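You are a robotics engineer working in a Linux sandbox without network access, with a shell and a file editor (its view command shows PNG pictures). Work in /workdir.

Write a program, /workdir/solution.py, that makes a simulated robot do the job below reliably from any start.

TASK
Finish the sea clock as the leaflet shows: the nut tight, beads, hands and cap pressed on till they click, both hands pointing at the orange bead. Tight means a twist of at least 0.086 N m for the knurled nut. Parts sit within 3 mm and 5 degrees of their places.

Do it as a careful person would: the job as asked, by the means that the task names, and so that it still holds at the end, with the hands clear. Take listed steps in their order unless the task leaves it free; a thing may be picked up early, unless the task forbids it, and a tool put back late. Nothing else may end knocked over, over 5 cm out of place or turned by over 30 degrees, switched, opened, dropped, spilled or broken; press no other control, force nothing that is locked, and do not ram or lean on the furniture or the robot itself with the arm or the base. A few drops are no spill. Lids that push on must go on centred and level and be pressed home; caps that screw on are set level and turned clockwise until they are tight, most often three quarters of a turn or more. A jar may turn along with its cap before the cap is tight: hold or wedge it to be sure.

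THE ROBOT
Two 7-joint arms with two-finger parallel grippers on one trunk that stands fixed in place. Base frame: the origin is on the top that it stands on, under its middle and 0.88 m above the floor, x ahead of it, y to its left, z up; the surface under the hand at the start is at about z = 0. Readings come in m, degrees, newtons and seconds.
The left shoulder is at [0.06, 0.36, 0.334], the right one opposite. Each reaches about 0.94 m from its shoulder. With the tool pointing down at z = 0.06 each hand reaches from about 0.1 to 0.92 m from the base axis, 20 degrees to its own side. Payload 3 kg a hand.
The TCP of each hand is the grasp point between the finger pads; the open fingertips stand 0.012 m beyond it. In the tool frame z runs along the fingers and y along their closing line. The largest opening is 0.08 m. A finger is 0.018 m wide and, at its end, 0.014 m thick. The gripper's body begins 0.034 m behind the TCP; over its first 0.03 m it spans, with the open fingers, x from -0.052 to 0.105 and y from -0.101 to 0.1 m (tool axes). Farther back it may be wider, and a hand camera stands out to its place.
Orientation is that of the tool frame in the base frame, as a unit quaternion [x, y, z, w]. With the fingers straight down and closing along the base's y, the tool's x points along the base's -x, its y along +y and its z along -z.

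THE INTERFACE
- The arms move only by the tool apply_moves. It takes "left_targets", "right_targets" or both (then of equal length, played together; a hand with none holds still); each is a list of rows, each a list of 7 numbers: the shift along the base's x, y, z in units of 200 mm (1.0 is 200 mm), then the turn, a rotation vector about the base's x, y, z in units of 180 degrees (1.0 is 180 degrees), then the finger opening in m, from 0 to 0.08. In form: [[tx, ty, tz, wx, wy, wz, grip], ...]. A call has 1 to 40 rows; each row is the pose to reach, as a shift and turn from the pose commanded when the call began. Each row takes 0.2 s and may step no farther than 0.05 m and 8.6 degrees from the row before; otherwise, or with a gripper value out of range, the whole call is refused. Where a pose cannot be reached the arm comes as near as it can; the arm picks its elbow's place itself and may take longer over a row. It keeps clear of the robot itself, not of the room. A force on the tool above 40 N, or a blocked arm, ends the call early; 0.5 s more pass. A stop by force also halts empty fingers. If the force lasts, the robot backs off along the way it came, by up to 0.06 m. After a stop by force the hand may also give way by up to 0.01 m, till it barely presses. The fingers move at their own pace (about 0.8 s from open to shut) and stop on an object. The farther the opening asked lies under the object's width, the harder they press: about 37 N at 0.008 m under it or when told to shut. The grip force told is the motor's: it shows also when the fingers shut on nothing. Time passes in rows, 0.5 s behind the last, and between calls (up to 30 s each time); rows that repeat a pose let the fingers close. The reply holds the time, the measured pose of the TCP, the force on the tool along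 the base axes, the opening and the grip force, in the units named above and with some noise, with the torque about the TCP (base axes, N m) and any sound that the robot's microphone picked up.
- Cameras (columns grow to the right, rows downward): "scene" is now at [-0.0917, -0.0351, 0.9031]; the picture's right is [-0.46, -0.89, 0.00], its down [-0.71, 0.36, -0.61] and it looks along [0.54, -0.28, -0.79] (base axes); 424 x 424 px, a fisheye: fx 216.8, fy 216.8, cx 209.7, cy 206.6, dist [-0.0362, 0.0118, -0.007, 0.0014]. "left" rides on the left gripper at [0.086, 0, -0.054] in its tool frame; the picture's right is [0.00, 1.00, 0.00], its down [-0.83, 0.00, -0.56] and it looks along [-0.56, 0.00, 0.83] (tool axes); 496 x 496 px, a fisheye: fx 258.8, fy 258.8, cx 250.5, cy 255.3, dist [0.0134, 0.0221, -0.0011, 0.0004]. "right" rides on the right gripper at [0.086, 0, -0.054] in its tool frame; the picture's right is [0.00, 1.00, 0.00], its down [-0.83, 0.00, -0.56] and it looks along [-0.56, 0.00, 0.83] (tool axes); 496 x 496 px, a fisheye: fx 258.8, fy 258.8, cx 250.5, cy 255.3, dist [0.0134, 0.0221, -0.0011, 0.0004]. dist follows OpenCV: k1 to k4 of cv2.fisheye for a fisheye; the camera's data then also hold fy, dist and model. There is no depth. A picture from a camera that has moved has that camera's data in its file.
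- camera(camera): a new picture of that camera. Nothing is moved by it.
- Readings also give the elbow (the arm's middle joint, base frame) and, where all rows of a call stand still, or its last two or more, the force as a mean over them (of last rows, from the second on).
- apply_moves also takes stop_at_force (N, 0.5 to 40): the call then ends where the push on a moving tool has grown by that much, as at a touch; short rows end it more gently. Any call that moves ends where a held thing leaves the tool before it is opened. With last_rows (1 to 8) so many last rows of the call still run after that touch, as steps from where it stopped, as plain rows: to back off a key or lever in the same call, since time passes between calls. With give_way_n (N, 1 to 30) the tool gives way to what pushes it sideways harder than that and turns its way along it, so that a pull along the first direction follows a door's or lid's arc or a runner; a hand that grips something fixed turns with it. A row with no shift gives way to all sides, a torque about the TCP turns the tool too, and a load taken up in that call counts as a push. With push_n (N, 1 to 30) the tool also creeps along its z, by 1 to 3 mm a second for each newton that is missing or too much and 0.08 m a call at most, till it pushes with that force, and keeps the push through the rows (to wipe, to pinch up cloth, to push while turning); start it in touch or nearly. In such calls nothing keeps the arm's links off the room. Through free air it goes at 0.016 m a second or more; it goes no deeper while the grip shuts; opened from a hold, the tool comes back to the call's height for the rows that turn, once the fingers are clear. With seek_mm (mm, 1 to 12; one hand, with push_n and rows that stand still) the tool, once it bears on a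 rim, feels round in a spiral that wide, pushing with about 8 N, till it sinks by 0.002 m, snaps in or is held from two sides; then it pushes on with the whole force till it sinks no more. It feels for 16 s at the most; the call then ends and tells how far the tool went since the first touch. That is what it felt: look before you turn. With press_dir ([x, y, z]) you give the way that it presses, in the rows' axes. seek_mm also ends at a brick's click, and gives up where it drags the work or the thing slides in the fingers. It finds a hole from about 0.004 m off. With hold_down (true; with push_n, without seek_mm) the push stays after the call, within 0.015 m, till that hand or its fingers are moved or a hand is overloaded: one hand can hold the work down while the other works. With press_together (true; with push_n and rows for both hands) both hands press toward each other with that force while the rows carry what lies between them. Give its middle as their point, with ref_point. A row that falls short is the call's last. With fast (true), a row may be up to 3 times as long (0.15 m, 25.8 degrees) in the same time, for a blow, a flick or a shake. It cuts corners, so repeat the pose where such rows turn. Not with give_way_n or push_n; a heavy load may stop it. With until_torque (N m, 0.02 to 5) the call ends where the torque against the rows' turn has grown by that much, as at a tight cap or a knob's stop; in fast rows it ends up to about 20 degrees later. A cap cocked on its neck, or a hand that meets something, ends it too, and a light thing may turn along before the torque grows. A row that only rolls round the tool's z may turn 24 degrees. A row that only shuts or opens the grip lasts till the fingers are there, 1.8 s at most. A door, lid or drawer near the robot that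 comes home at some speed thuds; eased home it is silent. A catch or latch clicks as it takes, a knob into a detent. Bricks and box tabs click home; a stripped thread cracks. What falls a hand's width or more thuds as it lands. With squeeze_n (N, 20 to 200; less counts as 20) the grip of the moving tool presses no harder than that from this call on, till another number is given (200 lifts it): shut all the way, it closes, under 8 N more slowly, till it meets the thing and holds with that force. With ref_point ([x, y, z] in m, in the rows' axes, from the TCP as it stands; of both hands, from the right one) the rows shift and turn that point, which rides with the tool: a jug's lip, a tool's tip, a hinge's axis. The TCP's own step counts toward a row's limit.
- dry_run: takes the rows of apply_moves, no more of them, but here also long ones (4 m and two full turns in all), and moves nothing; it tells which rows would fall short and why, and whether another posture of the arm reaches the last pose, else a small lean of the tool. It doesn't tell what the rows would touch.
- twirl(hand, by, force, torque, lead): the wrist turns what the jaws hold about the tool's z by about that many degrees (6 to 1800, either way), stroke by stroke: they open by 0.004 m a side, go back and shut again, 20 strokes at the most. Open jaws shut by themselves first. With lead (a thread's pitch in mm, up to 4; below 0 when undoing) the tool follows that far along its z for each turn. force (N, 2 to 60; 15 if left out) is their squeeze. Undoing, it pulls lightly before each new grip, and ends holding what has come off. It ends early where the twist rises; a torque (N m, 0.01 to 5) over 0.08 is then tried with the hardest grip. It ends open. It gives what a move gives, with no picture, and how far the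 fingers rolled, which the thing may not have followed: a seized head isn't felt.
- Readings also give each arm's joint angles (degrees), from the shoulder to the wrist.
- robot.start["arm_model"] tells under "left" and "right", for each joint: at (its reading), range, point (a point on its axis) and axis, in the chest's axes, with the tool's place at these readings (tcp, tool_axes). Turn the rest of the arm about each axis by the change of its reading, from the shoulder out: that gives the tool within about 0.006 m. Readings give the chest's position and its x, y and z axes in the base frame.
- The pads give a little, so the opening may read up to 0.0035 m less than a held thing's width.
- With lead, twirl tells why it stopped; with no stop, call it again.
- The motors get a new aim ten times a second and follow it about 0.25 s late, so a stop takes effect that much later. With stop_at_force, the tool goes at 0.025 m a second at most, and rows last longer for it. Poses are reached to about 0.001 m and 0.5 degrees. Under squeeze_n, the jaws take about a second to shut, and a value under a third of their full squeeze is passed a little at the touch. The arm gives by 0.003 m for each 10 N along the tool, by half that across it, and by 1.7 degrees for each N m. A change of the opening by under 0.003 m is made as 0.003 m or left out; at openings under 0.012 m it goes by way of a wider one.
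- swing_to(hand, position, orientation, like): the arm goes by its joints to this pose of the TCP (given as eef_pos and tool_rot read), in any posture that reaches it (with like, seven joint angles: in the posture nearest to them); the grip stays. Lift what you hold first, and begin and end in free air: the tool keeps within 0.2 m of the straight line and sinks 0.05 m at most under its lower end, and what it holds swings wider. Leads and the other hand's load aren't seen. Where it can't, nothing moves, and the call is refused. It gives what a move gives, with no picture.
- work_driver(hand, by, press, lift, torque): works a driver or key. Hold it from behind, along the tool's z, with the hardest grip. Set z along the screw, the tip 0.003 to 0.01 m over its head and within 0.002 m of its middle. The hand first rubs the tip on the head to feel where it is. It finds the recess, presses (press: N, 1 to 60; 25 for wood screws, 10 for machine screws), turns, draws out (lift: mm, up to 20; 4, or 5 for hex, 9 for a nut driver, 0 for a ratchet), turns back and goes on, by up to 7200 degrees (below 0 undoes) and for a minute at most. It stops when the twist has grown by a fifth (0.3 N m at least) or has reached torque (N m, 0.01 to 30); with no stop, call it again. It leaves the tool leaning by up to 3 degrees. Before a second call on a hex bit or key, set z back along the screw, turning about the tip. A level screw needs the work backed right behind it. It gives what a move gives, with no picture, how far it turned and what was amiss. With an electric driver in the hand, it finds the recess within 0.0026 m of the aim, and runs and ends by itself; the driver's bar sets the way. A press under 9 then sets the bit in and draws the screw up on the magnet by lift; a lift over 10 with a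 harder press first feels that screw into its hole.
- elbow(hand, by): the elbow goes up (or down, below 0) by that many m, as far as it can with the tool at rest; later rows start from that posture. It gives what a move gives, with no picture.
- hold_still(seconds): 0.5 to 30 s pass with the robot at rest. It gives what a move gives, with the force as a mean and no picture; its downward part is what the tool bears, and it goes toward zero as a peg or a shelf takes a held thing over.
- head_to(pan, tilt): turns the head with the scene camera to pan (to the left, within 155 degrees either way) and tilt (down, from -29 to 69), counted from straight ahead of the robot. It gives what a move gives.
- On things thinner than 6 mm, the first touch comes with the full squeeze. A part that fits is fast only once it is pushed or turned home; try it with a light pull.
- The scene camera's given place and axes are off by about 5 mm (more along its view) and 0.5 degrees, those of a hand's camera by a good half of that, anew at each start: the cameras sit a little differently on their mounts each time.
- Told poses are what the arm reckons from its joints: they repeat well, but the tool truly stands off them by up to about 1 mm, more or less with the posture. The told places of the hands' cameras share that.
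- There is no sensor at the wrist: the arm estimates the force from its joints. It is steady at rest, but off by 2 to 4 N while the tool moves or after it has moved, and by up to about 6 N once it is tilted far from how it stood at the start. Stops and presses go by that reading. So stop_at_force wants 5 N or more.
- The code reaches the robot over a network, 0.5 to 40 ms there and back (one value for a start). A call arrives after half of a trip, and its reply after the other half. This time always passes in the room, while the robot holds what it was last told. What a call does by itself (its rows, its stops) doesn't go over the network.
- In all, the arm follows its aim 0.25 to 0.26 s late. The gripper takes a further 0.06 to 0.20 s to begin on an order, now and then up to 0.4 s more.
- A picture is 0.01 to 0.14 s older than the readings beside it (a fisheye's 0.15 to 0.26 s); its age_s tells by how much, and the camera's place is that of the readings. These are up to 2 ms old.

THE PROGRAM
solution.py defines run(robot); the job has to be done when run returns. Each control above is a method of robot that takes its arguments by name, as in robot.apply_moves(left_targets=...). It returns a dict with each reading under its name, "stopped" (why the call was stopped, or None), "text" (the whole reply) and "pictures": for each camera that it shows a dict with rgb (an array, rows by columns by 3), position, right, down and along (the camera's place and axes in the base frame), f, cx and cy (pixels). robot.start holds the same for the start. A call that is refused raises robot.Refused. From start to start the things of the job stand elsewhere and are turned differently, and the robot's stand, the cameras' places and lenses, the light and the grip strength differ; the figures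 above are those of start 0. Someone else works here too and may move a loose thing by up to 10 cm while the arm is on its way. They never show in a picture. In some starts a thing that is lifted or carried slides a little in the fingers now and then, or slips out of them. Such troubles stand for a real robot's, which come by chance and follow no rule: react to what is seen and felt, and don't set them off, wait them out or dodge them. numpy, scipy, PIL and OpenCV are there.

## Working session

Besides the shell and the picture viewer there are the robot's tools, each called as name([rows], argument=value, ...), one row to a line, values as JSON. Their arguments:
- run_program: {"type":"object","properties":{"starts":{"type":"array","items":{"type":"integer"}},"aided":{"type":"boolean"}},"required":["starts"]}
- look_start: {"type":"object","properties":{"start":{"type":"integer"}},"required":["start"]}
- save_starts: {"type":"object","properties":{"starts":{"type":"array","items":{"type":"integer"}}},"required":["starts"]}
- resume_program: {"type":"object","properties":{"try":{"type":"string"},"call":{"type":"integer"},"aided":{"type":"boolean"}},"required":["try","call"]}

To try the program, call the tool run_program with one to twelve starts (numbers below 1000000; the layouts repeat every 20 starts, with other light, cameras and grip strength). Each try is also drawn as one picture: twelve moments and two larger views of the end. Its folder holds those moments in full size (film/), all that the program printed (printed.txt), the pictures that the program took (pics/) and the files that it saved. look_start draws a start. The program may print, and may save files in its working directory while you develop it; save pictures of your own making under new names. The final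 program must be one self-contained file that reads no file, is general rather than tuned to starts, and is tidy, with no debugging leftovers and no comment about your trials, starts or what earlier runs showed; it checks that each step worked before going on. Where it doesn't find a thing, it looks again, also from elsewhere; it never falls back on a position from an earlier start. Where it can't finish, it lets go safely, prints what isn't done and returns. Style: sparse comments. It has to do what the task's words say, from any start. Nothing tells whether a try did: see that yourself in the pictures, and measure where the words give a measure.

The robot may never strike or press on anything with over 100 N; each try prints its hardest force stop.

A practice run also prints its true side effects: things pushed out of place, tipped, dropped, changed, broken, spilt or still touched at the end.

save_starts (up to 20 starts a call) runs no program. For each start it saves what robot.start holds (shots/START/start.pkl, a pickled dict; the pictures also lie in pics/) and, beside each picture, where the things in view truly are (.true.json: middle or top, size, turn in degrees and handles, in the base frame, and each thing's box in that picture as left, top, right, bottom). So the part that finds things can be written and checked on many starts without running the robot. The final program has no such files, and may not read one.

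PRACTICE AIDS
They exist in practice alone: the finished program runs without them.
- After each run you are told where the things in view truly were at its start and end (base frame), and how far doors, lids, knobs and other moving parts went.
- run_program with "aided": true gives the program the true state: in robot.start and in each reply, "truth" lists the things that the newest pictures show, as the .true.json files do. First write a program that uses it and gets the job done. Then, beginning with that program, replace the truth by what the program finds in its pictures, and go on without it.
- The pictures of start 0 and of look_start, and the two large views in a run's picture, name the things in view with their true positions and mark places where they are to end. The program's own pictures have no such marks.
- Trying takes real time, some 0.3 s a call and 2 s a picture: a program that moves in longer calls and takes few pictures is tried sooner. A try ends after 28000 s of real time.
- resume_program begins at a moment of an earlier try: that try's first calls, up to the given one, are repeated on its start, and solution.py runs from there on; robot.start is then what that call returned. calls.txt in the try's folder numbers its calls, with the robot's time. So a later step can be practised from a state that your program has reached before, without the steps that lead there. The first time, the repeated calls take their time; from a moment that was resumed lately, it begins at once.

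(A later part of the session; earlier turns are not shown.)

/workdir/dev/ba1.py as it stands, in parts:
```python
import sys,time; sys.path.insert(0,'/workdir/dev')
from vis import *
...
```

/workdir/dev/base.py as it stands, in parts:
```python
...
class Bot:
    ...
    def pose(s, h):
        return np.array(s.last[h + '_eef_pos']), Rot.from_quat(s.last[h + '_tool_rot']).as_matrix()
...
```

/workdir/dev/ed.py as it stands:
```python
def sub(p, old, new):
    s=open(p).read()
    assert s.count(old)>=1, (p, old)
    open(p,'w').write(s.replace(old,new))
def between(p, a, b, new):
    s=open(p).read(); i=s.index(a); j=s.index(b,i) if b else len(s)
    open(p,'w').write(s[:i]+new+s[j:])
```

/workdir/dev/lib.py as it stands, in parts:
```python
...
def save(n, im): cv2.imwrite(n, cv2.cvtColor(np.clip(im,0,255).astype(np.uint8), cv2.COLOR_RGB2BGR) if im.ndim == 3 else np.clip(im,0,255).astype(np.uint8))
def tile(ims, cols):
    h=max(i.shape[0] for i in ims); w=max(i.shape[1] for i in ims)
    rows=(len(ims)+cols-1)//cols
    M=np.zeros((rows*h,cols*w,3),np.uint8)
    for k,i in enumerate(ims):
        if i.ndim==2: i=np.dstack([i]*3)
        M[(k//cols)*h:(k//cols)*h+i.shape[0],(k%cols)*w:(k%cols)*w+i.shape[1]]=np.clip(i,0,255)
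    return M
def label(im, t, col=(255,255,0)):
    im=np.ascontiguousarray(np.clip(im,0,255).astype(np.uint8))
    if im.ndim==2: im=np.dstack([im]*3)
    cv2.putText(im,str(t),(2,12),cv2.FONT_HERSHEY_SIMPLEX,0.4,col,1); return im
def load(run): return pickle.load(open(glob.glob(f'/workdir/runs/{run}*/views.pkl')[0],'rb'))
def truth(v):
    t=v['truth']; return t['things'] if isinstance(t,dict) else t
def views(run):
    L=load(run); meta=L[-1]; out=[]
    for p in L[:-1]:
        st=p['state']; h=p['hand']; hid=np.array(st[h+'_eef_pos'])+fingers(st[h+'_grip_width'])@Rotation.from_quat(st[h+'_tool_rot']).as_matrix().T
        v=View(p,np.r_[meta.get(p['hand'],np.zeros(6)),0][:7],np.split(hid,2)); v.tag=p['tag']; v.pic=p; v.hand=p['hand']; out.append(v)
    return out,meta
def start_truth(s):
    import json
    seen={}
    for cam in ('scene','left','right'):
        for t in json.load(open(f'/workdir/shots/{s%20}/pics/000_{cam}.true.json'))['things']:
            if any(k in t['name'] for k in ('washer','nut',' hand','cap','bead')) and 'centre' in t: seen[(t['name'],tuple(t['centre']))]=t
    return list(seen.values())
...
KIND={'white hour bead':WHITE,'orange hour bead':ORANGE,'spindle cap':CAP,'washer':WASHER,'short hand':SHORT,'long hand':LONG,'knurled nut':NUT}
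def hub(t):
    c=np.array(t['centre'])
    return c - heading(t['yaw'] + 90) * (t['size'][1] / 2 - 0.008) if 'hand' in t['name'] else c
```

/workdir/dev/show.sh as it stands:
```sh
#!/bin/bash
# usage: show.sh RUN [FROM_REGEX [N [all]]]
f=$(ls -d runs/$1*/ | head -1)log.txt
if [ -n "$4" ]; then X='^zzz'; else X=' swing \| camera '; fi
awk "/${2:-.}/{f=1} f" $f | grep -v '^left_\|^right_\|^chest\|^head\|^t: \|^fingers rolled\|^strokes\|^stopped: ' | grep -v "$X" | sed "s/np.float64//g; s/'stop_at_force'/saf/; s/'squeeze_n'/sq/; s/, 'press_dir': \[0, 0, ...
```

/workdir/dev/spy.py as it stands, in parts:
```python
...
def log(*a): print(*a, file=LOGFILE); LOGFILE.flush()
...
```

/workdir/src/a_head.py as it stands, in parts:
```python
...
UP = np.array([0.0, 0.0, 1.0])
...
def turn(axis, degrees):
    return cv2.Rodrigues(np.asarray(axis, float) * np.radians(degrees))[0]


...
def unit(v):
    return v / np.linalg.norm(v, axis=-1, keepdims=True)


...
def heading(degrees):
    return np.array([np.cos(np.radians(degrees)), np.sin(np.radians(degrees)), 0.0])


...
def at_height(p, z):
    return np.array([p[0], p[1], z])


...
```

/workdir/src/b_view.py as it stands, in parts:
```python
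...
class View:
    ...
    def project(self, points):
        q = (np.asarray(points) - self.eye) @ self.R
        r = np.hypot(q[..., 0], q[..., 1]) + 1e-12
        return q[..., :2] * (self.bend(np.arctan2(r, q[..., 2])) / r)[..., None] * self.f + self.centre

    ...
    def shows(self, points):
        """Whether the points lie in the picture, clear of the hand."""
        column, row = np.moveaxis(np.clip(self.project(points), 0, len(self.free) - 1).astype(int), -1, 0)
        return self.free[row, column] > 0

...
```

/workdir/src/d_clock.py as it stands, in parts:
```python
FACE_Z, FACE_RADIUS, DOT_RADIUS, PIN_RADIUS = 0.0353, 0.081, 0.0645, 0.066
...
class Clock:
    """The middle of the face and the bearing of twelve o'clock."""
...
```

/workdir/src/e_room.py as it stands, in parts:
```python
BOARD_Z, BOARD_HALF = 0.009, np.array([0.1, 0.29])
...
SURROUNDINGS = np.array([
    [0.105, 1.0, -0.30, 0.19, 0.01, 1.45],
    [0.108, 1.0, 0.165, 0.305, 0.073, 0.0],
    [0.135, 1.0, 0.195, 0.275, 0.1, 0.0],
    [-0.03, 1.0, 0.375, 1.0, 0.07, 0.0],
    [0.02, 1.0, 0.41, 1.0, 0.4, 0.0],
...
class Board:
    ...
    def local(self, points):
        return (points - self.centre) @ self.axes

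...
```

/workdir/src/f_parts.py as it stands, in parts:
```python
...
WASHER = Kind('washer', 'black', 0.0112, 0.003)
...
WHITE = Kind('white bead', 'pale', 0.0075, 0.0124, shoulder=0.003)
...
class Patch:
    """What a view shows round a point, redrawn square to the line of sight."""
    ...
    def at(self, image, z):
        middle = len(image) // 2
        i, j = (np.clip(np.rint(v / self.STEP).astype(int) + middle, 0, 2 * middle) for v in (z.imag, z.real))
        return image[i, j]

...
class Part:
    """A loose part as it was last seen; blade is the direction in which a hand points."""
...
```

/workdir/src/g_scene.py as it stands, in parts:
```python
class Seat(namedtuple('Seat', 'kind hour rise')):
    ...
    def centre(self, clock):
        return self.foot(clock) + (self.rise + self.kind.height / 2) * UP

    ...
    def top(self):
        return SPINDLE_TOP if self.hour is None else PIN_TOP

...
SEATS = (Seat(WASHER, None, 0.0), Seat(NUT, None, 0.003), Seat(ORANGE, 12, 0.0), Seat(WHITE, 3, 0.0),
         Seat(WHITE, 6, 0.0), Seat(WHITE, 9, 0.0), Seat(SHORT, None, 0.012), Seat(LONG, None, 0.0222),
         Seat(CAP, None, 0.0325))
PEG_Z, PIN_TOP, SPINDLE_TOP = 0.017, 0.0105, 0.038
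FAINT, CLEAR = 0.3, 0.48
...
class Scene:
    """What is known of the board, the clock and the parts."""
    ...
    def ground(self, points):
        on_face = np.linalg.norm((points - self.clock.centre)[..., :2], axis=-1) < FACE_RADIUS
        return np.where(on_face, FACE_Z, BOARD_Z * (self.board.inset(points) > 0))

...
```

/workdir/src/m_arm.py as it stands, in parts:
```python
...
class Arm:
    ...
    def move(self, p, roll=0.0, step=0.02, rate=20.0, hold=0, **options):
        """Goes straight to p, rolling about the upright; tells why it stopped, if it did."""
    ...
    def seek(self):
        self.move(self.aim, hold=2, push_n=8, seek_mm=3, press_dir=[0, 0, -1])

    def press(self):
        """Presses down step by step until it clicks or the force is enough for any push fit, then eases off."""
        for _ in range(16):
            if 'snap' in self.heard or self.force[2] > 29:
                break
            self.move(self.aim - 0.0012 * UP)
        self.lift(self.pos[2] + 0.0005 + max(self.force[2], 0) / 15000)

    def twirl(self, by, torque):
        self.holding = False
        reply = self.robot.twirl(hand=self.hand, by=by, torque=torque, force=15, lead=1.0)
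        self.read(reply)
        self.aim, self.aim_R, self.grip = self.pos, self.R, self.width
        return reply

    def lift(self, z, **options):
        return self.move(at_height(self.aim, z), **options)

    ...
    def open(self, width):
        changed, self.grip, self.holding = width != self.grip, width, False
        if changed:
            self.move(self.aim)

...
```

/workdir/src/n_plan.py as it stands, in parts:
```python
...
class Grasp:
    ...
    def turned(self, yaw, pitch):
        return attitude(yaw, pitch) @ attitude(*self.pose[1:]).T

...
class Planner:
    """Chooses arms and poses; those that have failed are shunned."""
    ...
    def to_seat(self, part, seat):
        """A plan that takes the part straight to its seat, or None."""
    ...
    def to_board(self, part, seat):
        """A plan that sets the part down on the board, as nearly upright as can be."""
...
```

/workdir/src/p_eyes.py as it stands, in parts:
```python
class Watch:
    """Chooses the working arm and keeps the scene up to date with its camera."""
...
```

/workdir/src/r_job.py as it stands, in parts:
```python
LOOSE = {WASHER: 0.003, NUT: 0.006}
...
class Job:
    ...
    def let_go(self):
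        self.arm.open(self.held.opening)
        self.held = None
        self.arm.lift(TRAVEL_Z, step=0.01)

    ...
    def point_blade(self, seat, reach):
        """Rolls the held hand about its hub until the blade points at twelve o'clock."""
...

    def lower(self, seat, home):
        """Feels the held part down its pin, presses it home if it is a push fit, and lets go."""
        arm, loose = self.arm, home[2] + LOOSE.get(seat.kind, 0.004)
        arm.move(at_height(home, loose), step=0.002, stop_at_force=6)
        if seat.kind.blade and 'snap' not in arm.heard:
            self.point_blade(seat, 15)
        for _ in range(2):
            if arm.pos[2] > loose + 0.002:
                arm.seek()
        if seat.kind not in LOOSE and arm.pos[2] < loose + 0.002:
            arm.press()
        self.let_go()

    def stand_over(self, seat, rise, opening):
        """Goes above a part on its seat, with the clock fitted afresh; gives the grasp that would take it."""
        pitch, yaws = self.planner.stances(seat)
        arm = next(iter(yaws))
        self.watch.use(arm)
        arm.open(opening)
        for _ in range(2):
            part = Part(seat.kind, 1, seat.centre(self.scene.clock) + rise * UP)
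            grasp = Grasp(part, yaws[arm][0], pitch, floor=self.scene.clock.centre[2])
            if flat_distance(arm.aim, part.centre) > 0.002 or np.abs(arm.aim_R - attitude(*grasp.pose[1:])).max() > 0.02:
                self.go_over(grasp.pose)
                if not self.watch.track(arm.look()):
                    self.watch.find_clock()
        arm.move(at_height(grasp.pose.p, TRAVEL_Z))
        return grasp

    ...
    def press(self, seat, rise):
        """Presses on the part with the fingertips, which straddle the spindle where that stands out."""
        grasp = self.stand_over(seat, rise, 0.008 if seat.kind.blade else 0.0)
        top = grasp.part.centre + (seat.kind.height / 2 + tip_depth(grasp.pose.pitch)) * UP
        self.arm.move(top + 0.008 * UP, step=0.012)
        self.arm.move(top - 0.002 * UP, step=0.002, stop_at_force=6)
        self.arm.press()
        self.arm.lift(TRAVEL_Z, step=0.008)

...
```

View /workdir/runs/033_start9/film.png

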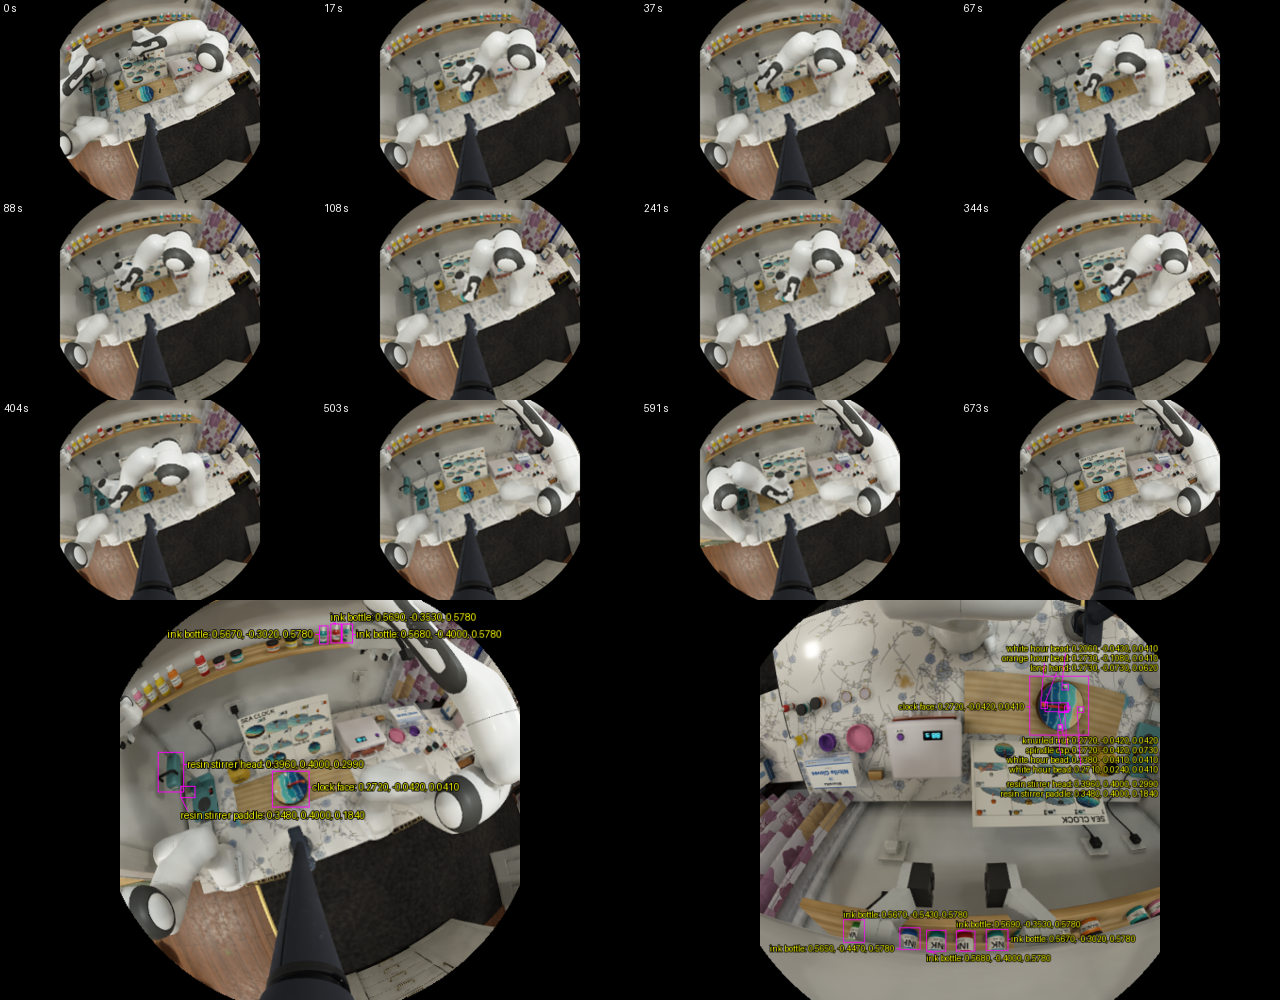

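```bash
cd /workdir && cat > dev/presses.py <<'E'
import re,sys,glob
for f in sorted(sum((glob.glob(f'/workdir/runs/{r}*/log.txt') for r in sys.argv[1:]),[])):
    print(f.split('/')[-2]); on=False; out=''
    for l in open(f):
        if l.startswith('====='): name=l[10:].strip()[:14]+l.strip()[-11:-8]*('clock' in l)
        if l.startswith('PICK'): end=re.search(r'END \[(.*?)\]',l).group(1).split(); home=float(end[2]); endp=list(map(float,end))
        m=re.search(r'#(\d+) apply \w t\S+ \[(.*?), (.*?), (.*?)\] .* F \[(.*?), (.*?), (.*?)\] Tz \S+ w (\S+)',l)
        if m and "'stop_at_force': 6" in l and float(m.group(4))>40: on=True; out='  %-18s #%s'%(name,m.group(1))
        if on and m:
            if float(m.group(4))>100: print(out); on=False; continue
            out+=' %.1f/%.0f'%(float(m.group(4))-home,float(m.group(7)))+'(seek)'*('seek' in l)+'*SNAP'*('snap' in l)+'!'*('stopped in' in l and 'seek' not in l)+''.join(re.findall(r'at \d+ N',l))+'(open)'*(float(m.group(8))>22.6)
        if on and l.startswith('POINT'): out+=' ['+l.strip()+']'
        elif l.startswith(('SEAT','BLADE','POINT','SETBACK')): print('       ',l.strip())
E
python dev/presses.py 033_start5 033_start9
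```

```text
033_start5
  washer             #71 10.6/-2! 1.6/-2(seek) 1.4/-2(open)
        SEAT washer 0.73 0.6
  nut                #93 5.7/-2! 5.7/-2(open)
        SEAT nut 0.57 4.9
        SEAT nut 0.52 2.3
  orange bead at 12  #143 4.6/-2! 4.5/1 4.4/4 4.3/6 4.1/9 3.6/12 3.4/14 3.0/16 2.4/16 2.3/21 -2.9/0!at 76 N -3.4/3 -3.4/4 -3.4/10 -3.4/13 -3.4/16 -3.7/18 -2.6/-2 -2.7/-3(open)
        SEAT orange bead at 12 o'clock 0.90 1.3
  orange bead at 12  #167 9.6/-1! 9.5/1 9.4/4 9.2/7 8.4/10*SNAP 9.2/-2
        SEAT orange bead at 12 o'clock 0.90 -0.3
  white bead at t 3  #196 4.1/0 3.2/-1 1.3/-1 0.7/0 0.7/1 -0.5/3*SNAP -0.4/-5 0.7/-2(open)
        SEAT white bead at 3 o'clock 0.83 0.1
  white bead at t 6  #223 5.4/1 5.0/4 3.5/4 1.4/0 0.9/3 0.6/6 0.6/9 0.2/11 -0.6/12*SNAP -0.8/-6 0.5/-2(open)
        SEAT white bead at 6 o'clock 0.64 -0.4
  white bead at t 9  #253 5.5/-2! 4.7/-1 4.7/1 4.6/3 4.4/5 1.8/2 1.7/5 1.7/8 1.7/11 1.4/15 0.7/17 0.6/18 -0.1/19 -3.6/14 -3.7/16*SNAP -2.3/-3 -2.5/-3(open)
        SEAT white bead at 9 o'clock 0.98 0.5
        POINT 1.00 1.0
  short hand         #309 8.4/-1! [POINT 0.98 -0.5] -0.1/2(seek)*SNAP -0.1/-2 1.0/1(open)
        SEAT short hand 0.75 -0.3
        BLADE 0.96 -1.2
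        POINT 1.04 -0.5
  long hand          #334 13.6/1! [POINT 1.03 0.0] -0.6/-0(seek)*SNAP -0.6/-0 -0.6/-0(open)
        SEAT long hand 0.77 0.7
        BLADE 0.97 -0.2
033_start9
  washer             #64 3.2/1 3.1/1(open)
        SEAT washer 0.71 0.8
  nut                #85 7.6/3(open) 7.4/-0(open)
        SEAT nut 0.55 5.3
        SEAT nut 0.55 1.2
  orange bead at 12  #119 4.4/1 4.1/2 2.1/0 0.9/1 0.7/9 0.6/10 -0.5/11*SNAP -0.5/-2 0.5/-1(open)
        SEAT orange bead at 12 o'clock 0.88 0.7
  white bead at t 3  #148 3.6/1! 2.7/1 1.6/0 1.0/2 0.9/3 -0.3/11*SNAP -0.2/-3 1.7/0(open)
        SEAT white bead at 3 o'clock 0.72 -0.9
        SETBACK white bead at 6 o'clock it is no longer there
  white bead at t 6  #210 5.4/1! 5.4/4 5.4/6 5.2/8 3.8/8 3.1/9 1.3/9 1.3/12 1.1/14 -0.6/13 -1.5/16 -2.0/15*SNAP -1.6/-3 -0.6/-0(open)
        SEAT white bead at 6 o'clock 0.95 -0.3
  white bead at t 9  #289 3.8/0 2.5/0 1.4/0 0.7/2 0.6/3 0.5/6 -0.5/9*SNAP -0.4/-2 0.7/0(open)
        SEAT white bead at 9 o'clock 0.99 -0.6
        POINT 1.00 0.0
  short hand         #324 3.7/-1 [POINT 0.97 0.0] 2.7/-1 1.9/-1 1.3/1 1.2/4 0.2/6*SNAP 0.3/-3 1.3/-1(open)
        SEAT short hand 0.68 -0.1
        BLADE 0.94 0.4
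        POINT 1.05 -1.5
  long hand          #354 4.0/-1 [POINT 1.03 0.0] 2.9/-1 2.0/-1 1.2/2 1.2/4 1.1/7 0.1/8*SNAP 0.2/-3 1.2/-0(open)
        SEAT long hand 0.74 -0.1
        BLADE 0.96 -0.0
  cap                #387 4.0/-0 3.0/-0 2.0/-0 0.8/0 0.7/2 0.6/5 0.4/10 -0.4/11*SNAP -0.3/-2 0.5/-0(open)
        SEAT cap 0.67 -0.8
```

```bash
cd /workdir && cat > /tmp/d1.py <<'E'
import sys; sys.path.insert(0,'/workdir/dev')
from lib import *
V,meta=views('033_start9')
ims=[]
cl=Clock([.271,-.042,FACE_Z],-89)
for k in range(1,8):
  for h in (12,3,6,9):
    p=cl.at(h,PIN_RADIUS)+.005*UP; v=V[k]
    if v.shows(p): 
        d=np.linalg.norm(p-v.eye); ang=np.degrees(np.arccos((v.eye-p)[2]/d))
        if ang>25 and d<0.175: ims.append(label(Patch(v,WHITE,p,0.012).rgb.repeat(4,0).repeat(4,1)*1.3,'%d h%d a%.0f'%(k,h,ang)))
p=cl.centre+.019*UP
for k in (1,2,6):
    v=V[k]; ims.append(label(cv2.resize(Patch(v,WHITE,p,0.02).rgb*1.3,(324,324),interpolation=cv2.INTER_CUBIC),'a%.0f'%np.degrees(np.arccos(unit(v.eye-p)[2]))))
save('/tmp/o.png',tile(ims[-10:],5))
E
python /tmp/d1.py
```

```text
(no output)
```

View /tmp/o.png

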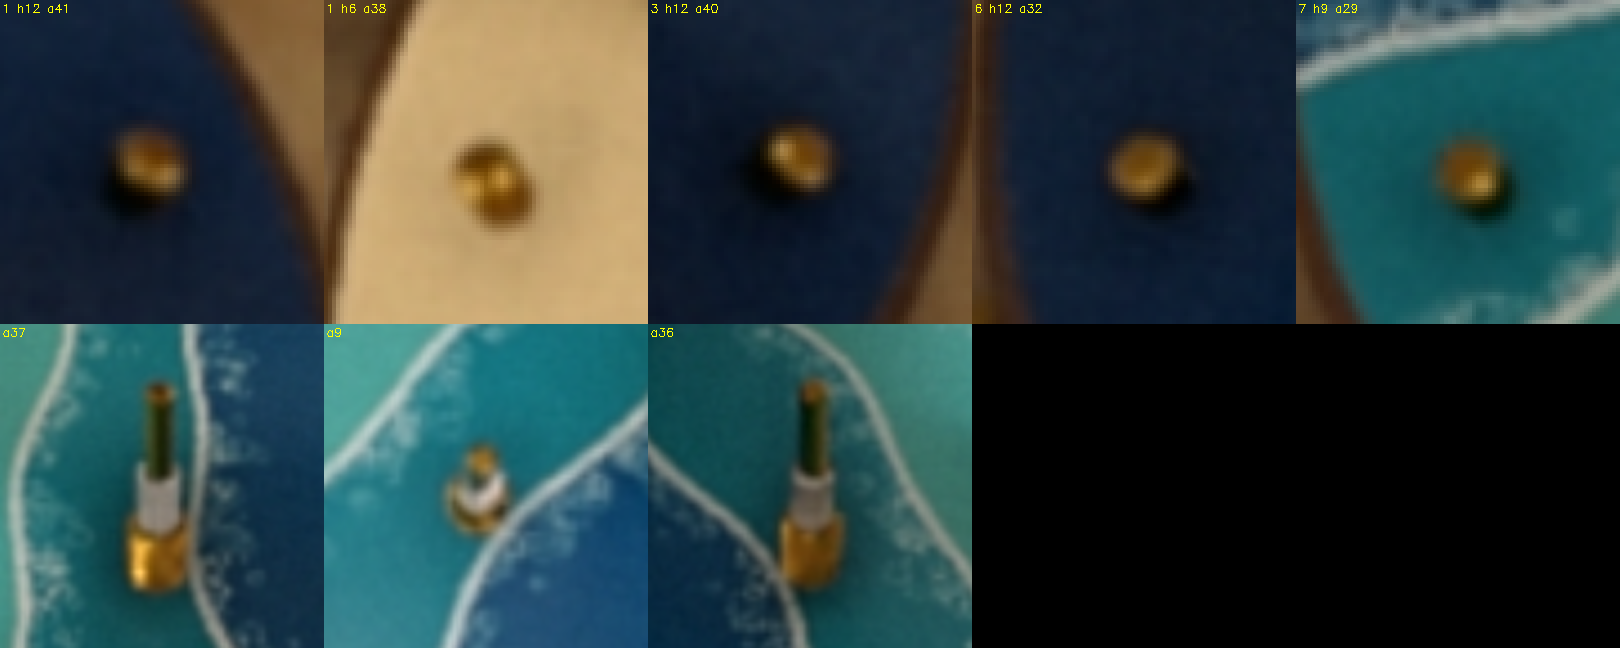

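```bash
cd /workdir && python - <<'E'
import sys; sys.path.insert(0,'dev')
from ed import *
sub('src/g_scene.py','0.017, 0.0105, 0.038','0.017, 0.007, 0.038')
between('src/m_arm.py','    def press(','    def twirl(','''    def press(self, force, lowest):
        """Presses down step by step until it clicks or the force or the lowest height is reached, then eases off."""
        for _ in range(16):
            if 'snap' in self.heard or self.force[2] > force or self.pos[2] < lowest:
                break
            self.move(self.aim - 0.001 * UP)
        self.lift(self.pos[2] + 0.0005 + max(self.force[2], 0) / 15000)

''')
between('src/r_job.py','    def lower(','    def stand_over(','''    def lower(self, seat, home):
        """Feels the held part down its pin, presses it as hard as the grip safely can if it is a push fit, and lets go."""
        arm, loose = self.arm, home[2] + LOOSE.get(seat.kind, 0.0018)
        arm.move(at_height(home, loose), step=0.002, stop_at_force=6)
        if seat.kind.blade and 'snap' not in arm.heard:
            self.point_blade(seat, 15)
        for _ in range(2):
            if arm.pos[2] > loose + 0.0015:
                arm.seek()
        if seat.kind not in LOOSE and arm.pos[2] < loose + 0.0015:
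            arm.press(13, home[2] - 0.0018)
        self.let_go()

''')
sub('src/r_job.py',"        self.arm.press()\n","        self.arm.press(29, top[2] - rise - 0.005)\n")
E
for s in 13 5; do dev/show.sh 033_start$s . 999 | grep -A14 SCAN | head -14; dev/show.sh 033_start$s . 999 | tail -5; done
cat > dev/plantest.py <<'E'
import sys; sys.path.insert(0,'/workdir/dev')
from lib import *
class Dummy:
    def __init__(s,start): s.start=start
def setup(s):
    import json
    start=pickle.load(open(f'/workdir/shots/{s}/start.pkl','rb')); T=start_truth(s)
    allt={t['name']:t for cam in ('scene','left','right') for t in json.load(open(f'/workdir/shots/{s}/pics/000_{cam}.true.json'))['things']}
    c=allt['clock face']; w=[t for t in T if t['name']=='washer'][0]
    yaw=w['yaw']+90; board=Board(np.array(w['centre'])-turn(UP,yaw)@[0.069,0.135,0],yaw)
    W=Watch(Dummy(start)); W.scene=sc=Scene(board,Clock(at_height(c['centre'],FACE_Z),c['yaw']+90))
    for t in T:
        k=KIND[t['name']]; p=hub(t); g=PEG_Z if k is WASHER else float(sc.ground(p))
        if g==0 and p[2]>0.012: g=BOARD_Z
        sc.parts.append(Part(k,1,at_height(p,g+k.height/2),UP,heading(t['yaw']+90) if k.blade else None))
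    return W,sc
if __name__=='__main__':
  for s in map(int,sys.argv[1:]) if sys.argv[1:] else range(20):
    W,sc=setup(s); P=Planner(W); out=[]; t0=time.time()
    for seat in SEATS:
        c=[p for p in sc.parts if p.kind is seat.kind]
        if not c: out.append('(no %s)'%seat.kind.name); sc.to_do.pop(0); continue
        part=c[0]; o=seat.kind.name[:2]+':'; sc.parts.remove(part)
        try:
            for k in range(4):
                sc.parts.append(part); plan=P.to_seat(part,seat); direct=plan is not None
                plan=plan or P.to_board(part,seat); sc.parts.remove(part); W.arm=plan.arm; g=plan.grasp
                o+='%s%d%s'%(plan.arm.hand[0],g.pose.pitch,'' if direct else '/%d>'%plan.end.pitch)
                if direct: break
                Q=g.turned(*plan.end[1:]); cc=plan.end.p+Q@(part.centre-g.pose.p)
                part=Part(part.kind,1,at_height(cc,BOARD_Z+part.kind.height/2),UP,None if part.blade is None else unit(at_height(Q@part.blade,0)))
            else: o+='LOOP'
        except Failed as e:
            o+='FAIL(%s %s)'%(str(e)[:14],np.round(sc.board.local(part.centre)*1000).astype(int).tolist()); sc.parts=[p for p in sc.parts if p is not part]
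        out.append(o); sc.to_do.pop(0)
    print(s,np.round(sc.board.centre[:2]*1000),round(sc.board.yaw),' '.join(out),'%.0fs'%(time.time()-t0),flush=True)
E
python dev/plantest.py
```

```text
SCAN 
      long hand 0.94 [320.6,-244.2,13.5] T0 pt -167.5 
      short hand 0.82 [280.2,-122.4,13.5] T0 pt -44.5 
      orange bead 0.94 [341.6,274.0,15.2] T0 
      white bead 0.92 [241.3,163.6,15.2] T0 
      white bead 0.90 [373.2,206.7,15.2] T0 
      white bead 0.85 [273.4,247.6,15.2] T0 
      nut 0.83 [297.2,123.8,13.5] T0 
      washer 0.69 [352.9,124.1,18.5] T0 
      cap 0.62 [200.8,-280.8,15.0] T0 
      cap 0.30 [372.2,-13.6,41.3] T90 az -105 
      white bead 0.24 [353.7,289.4,8.0] T0 
      white bead 0.07 [189.7,287.2,8.0] T0 
      white bead 0.06 [335.6,341.4,8.0] T0 
SEAT nut 0.57 0.4
========= orange bead at 12 o'clock
#101 r t339/566 [288.1,-12.9,114.9] y65.8 p0.7 F [-2.1,-0.2,0.5] Tz 0.22 w 79.9  
INSPECT orange bead [342. 274.  15.] 0.94 -> orange bead 0.90 [342.1,274.6,15.2] T0
END 11.598264151 579.5295510292053
SCAN 
      long hand 0.92 [289.2,-188.7,13.5] T0 pt -0.5 
      short hand 0.85 [258.0,-127.5,13.5] T0 pt -1.0 
      white bead 0.97 [334.3,206.7,15.2] T0 
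      white bead 0.91 [228.8,239.7,15.2] T0 
      white bead 0.86 [195.9,164.0,15.2] T0 
      orange bead 0.80 [348.1,250.6,15.2] T0 
      washer 0.75 [346.9,131.3,18.5] T0 
      short hand 0.36 [399.6,-249.0,4.5] T0 pt 68.5 
      short hand 0.31 [384.4,238.6,4.5] T49 az 44 pt -135.0 
      nut 0.46 [303.1,135.8,21.1] T90 az 150 
      white bead 0.17 [172.7,76.9,8.0] T0 
      white bead 0.15 [322.3,296.8,8.0] T0 
      white bead 0.12 [239.1,-301.6,8.0] T0 
INSPECT white bead [173.  77.   8.] 0.17 -> cap 0.21 [174.4,82.8,6.0] T90 az 90
  odd 0.21330972015857697 0.0653311014175415
INSPECT white bead [322. 297.   8.] 0.15 -> cap 0.20 [323.3,294.7,6.0] T0
  odd 0.40652328729629517 0.038384102284908295
END 21.664310673 1002.8728795051575
0 [284. -10.] 0 wa:r0 nu:r0 or:FAIL(no arm can tak [67, 299, 6]) wh:r-25/-15>r0 wh:r0 wh:r0 sh:l0 lo:l0 ca:l0 6s
1 [284. -10.] 0 wa:r0 nu:r0 or:r0 wh:r30/30>r0 wh:r0 wh:r0 sh:l0 lo:l0 ca:l0 5s
2 [284. -10.] 0 wa:r0 nu:r0 or:FAIL(no arm can tak [83, 300, 6]) wh:r-25/-15>r0 wh:r0 wh:r0 sh:l0 lo:l0 ca:l0 6s
3 [284.  40.] 0 wa:r0 nu:r0 or:r-25/-15>r0 wh:r30/30>r0 wh:r-25/-15>r0 wh:r0 sh:r15/15>r0 lo:l-15/-15>r0 ca:l0 10s
4 [284. -10.] 0 wa:r0 nu:r0 or:FAIL(no arm can tak [24, 299, 6]) wh:r0 wh:r0 wh:r0 sh:l0 lo:l0 ca:l-25/-15>l0 6s
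5 [279.  -4.] 0 wa:r0 nu:r0 or:r30/30>r0 wh:r0 wh:r0 wh:r0 sh:l0 lo:l0 ca:l0 5s
6 [284. -10.] 0 wa:r0 nu:r0 or:r-25/-15>r0 wh:r30/30>l0 wh:r0 wh:r0 sh:r0 lo:l0 ca:l-25/-15>l0 9s
7 [244.  -4.] -2 wa:r0 nu:r0 or:r0 wh:r30/30>r0 wh:r0 wh:r0 sh:l0 lo:l0 ca:l0 5s
8 [284. -10.] 0 wa:r0 nu:r0 or:r30/30>r0 wh:r-25/-15>r0 wh:r0 wh:r0 sh:l0 lo:l0 ca:l0 6s
9 [284. -60.] 0 wa:r0 nu:r0 or:r0 wh:r30/30>r0 wh:r0 wh:r0 sh:l0 lo:l0 ca:l0 5s
10 [284. 290.] 0 wa:r15/15>r0 nu:r15/15>r0 or:FAIL(no arm can tak [84, 269, 15]) wh:l-25/-15>r0 wh:l30/30>r0 wh:l15/15>r0 sh:r0 lo:r0 ca:r0 18s
11 [284. -10.] 0 wa:r0 nu:r0 or:FAIL(no arm can tak [77, 303, 6]) wh:r30/30>l0 wh:r0 wh:r0 sh:l0 lo:l0 ca:l0 7s
12 [284.  40.] 0 wa:r0 nu:r0 or:FAIL(no arm can tak [33, 325, 6]) wh:r0 wh:r0 wh:r0 sh:r0 lo:l0/0>l0 ca:l0 5s
13 [284. -10.] 0 wa:r0 nu:r0 or:FAIL(no arm can tak [58, 286, 15]) wh:r30/30>l0 wh:r0 wh:r0 sh:r0 lo:l-32/-25>l0 ca:l0 7s
14 [276. -10.] 0 wa:r0 nu:r0 or:FAIL(no arm can tak [87, 278, 15]) wh:r-25/-15>r0 wh:r0 wh:r0 sh:l0 lo:l0 ca:l0 6s
15 [284. -10.] 0 wa:r0 nu:r0 or:r-25/-15>r0 wh:r-25/-15>l0 wh:r0 wh:r0 sh:l0 lo:l45/45>l0 ca:l0 8s
16 [284. -10.] 0 wa:r0 nu:r0 or:r30/30>r0 wh:r0 wh:r0 wh:r0 sh:l0 lo:l0 ca:l0 5s
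17 [277.  53.] 1 wa:r0 nu:r0 or:r-25/-15>r0 wh:r30/30>l0 wh:r0 wh:r0 sh:r0 lo:r0 ca:l0 7s
18 [284. -10.] 0 wa:r0 nu:r0 or:FAIL(no arm can tak [48, 300, 6]) wh:r0 wh:r0 wh:r0 sh:l0 lo:l0 (no cap) 4s
19 [255.   2.] 0 wa:r0 nu:r0 or:r-25/-15>r0 wh:r-25/-15>r0 wh:r0 wh:r0 sh:l0 lo:l0 ca:l0 6s
```

```bash
cd /workdir && cat > /tmp/d1.py <<'E'
import sys; sys.path.insert(0,'/workdir/dev')
from lib import *
V,meta=views('033_start13')
seen={}
for v in V:
    for t in truth(v.pic):
        if not any(k in t['name'] for k in ('bead','hand','cap','nut','washer','ink')): seen[t['name']]={k:x for k,x in t.items() if k not in('box','name')}
for k,t in seen.items(): print(k,t)
b=Board([.284,-.01],0)
def drawbox(im,v,x0,x1,y0,y1,z0,z1,col,zoom):
    C=np.array([[x,y,z] for x in (x0,x1) for y in (y0,y1) for z in (z0,z1)])+b.centre
    for i in range(8):
        for j in range(i):
            if (C[i]!=C[j]).sum()==1:
                P=v.project(np.linspace(C[i],C[j],30))*zoom
                cv2.polylines(im,[np.int32(P)],False,col,1)
ims=[]
for k in (len(V)-1,18,17):
    v=V[k]; print(k,v.eye); z=1.5; im=np.ascontiguousarray(np.clip(cv2.resize(v.rgb*1.2,None,fx=z,fy=z),0,255).astype(np.uint8))
    for x0,x1,y0,y1,top,_ in SURROUNDINGS[1:6]: drawbox(im,v,x0,min(x1,.25),y0,min(y1,.52),0,top,(255,0,0),z)
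    ims.append(im)
save('/tmp/o.png',tile(ims,3))
E
python /tmp/d1.py
```

```text
clock face {'centre': [0.288, -0.013, 0.041], 'size': [0.164, 0.164, 0.064], 'yaw': -90.0, 'tilt': 0, 'foot_top_z': [0.009, 0.073]}
clock making board {'centre': [0.285, -0.01, 0.011], 'size': [0.58, 0.2, 0.021], 'yaw': -90.0, 'tilt': 0, 'foot_top_z': [0.0, 0.021]}
sea clock leaflet {'centre': [0.513, -0.065, 0.133], 'size': [0.42, 0.193, 0.265], 'yaw': -91.0, 'tilt': 0, 'foot_top_z': [0.0, 0.265]}
resin stirrer head {'centre': [0.396, 0.45, 0.299], 'handles': [[0.353, 0.45, 0.357]], 'moves': 'slides', 'axis': [0.0, 0.0, -1.0], 'now': 0.0, 'shut_open': [0.0, 0.11]}
paint shaker rubber cup {'centre': [0.453, 0.23, 0.082], 'moves': 'slides', 'axis': [0.0, 0.0, -1.0], 'now': -0.0, 'shut_open': [0.0, 0.004]}
paint shaker {'centre': [0.453, 0.23, 0.035], 'size': [0.114, 0.114, 0.07], 'yaw': -90.0, 'tilt': 0, 'foot_top_z': [0.0, 0.07]}
paint shaker plug {'centre': [0.673, 0.15, 0.24], 'size': [0.036, 0.04, 0.043], 'yaw': -90.0, 'tilt': 90, 'foot_top_z': [0.22, 0.26]}
paint shaker cord {'centre': [0.627, 0.167, 0.062], 'corners': [[0.664, 0.139, 0.059], [0.665, 0.144, 0.124], [0.513, 0.23, 0.012], [0.513, 0.23, 0.012]], 'top_z': 0.21}
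resin bench first stack first drawer {'centre': [0.119, 0.326, -0.134], 'handles': [[-0.09, 0.326, -0.119]], 'moves': 'slides', 'axis': [-1.0, 0.0, 0.0], 'now': 0.0, 'shut_open': [0.0, 0.38]}
resin stirrer power switch {'centre': [0.399, 0.398, 0.035], 'moves': 'turns', 'axis': [0.0, 1.0, 0.0], 'pivot': [0.403, 0.398, 0.022], 'now': -0.0, 'shut_open': [0.0, 40.0]}
ultraviolet lamp {'centre': [0.418, -0.42, 0.048], 'size': [0.224, 0.184, 0.095], 'yaw': -90.0, 'tilt': 0, 'foot_top_z': [0.0, 0.095]}
resin stirrer paddle {'centre': [0.348, 0.45, 0.184], 'moves': 'turns', 'axis': [0.0, 0.0, 1.0], 'pivot': [0.348, 0.45, 0.2], 'now': 0.0, 'shut_open': [0.0, 360.0]}
resin stirrer {'centre': [0.383, 0.45, 0.185], 'size': [0.15, 0.22, 0.37], 'yaw': -90.0, 'tilt': 0, 'foot_top_z': [0.0, 0.37]}
solvent pad {'centre': [0.218, 0.46, 0.012], 'size': [0.08, 0.08, 0.024], 'yaw': -90.0, 'tilt': 0, 'foot_top_z': [0.0, 0.024]}
ultraviolet lamp tray {'centre': [0.375, -0.42, 0.019], 'handles': [[0.29, -0.42, 0.035]], 'moves': 'slides', 'axis': [-1.0, 0.0, 0.0], 'now': 0.0, 'shut_open': [0.0, 0.13]}
ultraviolet lamp start button {'centre': [0.368, -0.485, 0.1], 'moves': 'slides', 'axis': [0.0, 0.0, -1.0], 'now': -0.0, 'shut_open': [0.0, 0.003]}
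31 [0.4156 0.2863 0.167 ]
18 [ 0.2712 -0.2743  0.2012]
17 [ 0.2233 -0.2223  0.2128]
```

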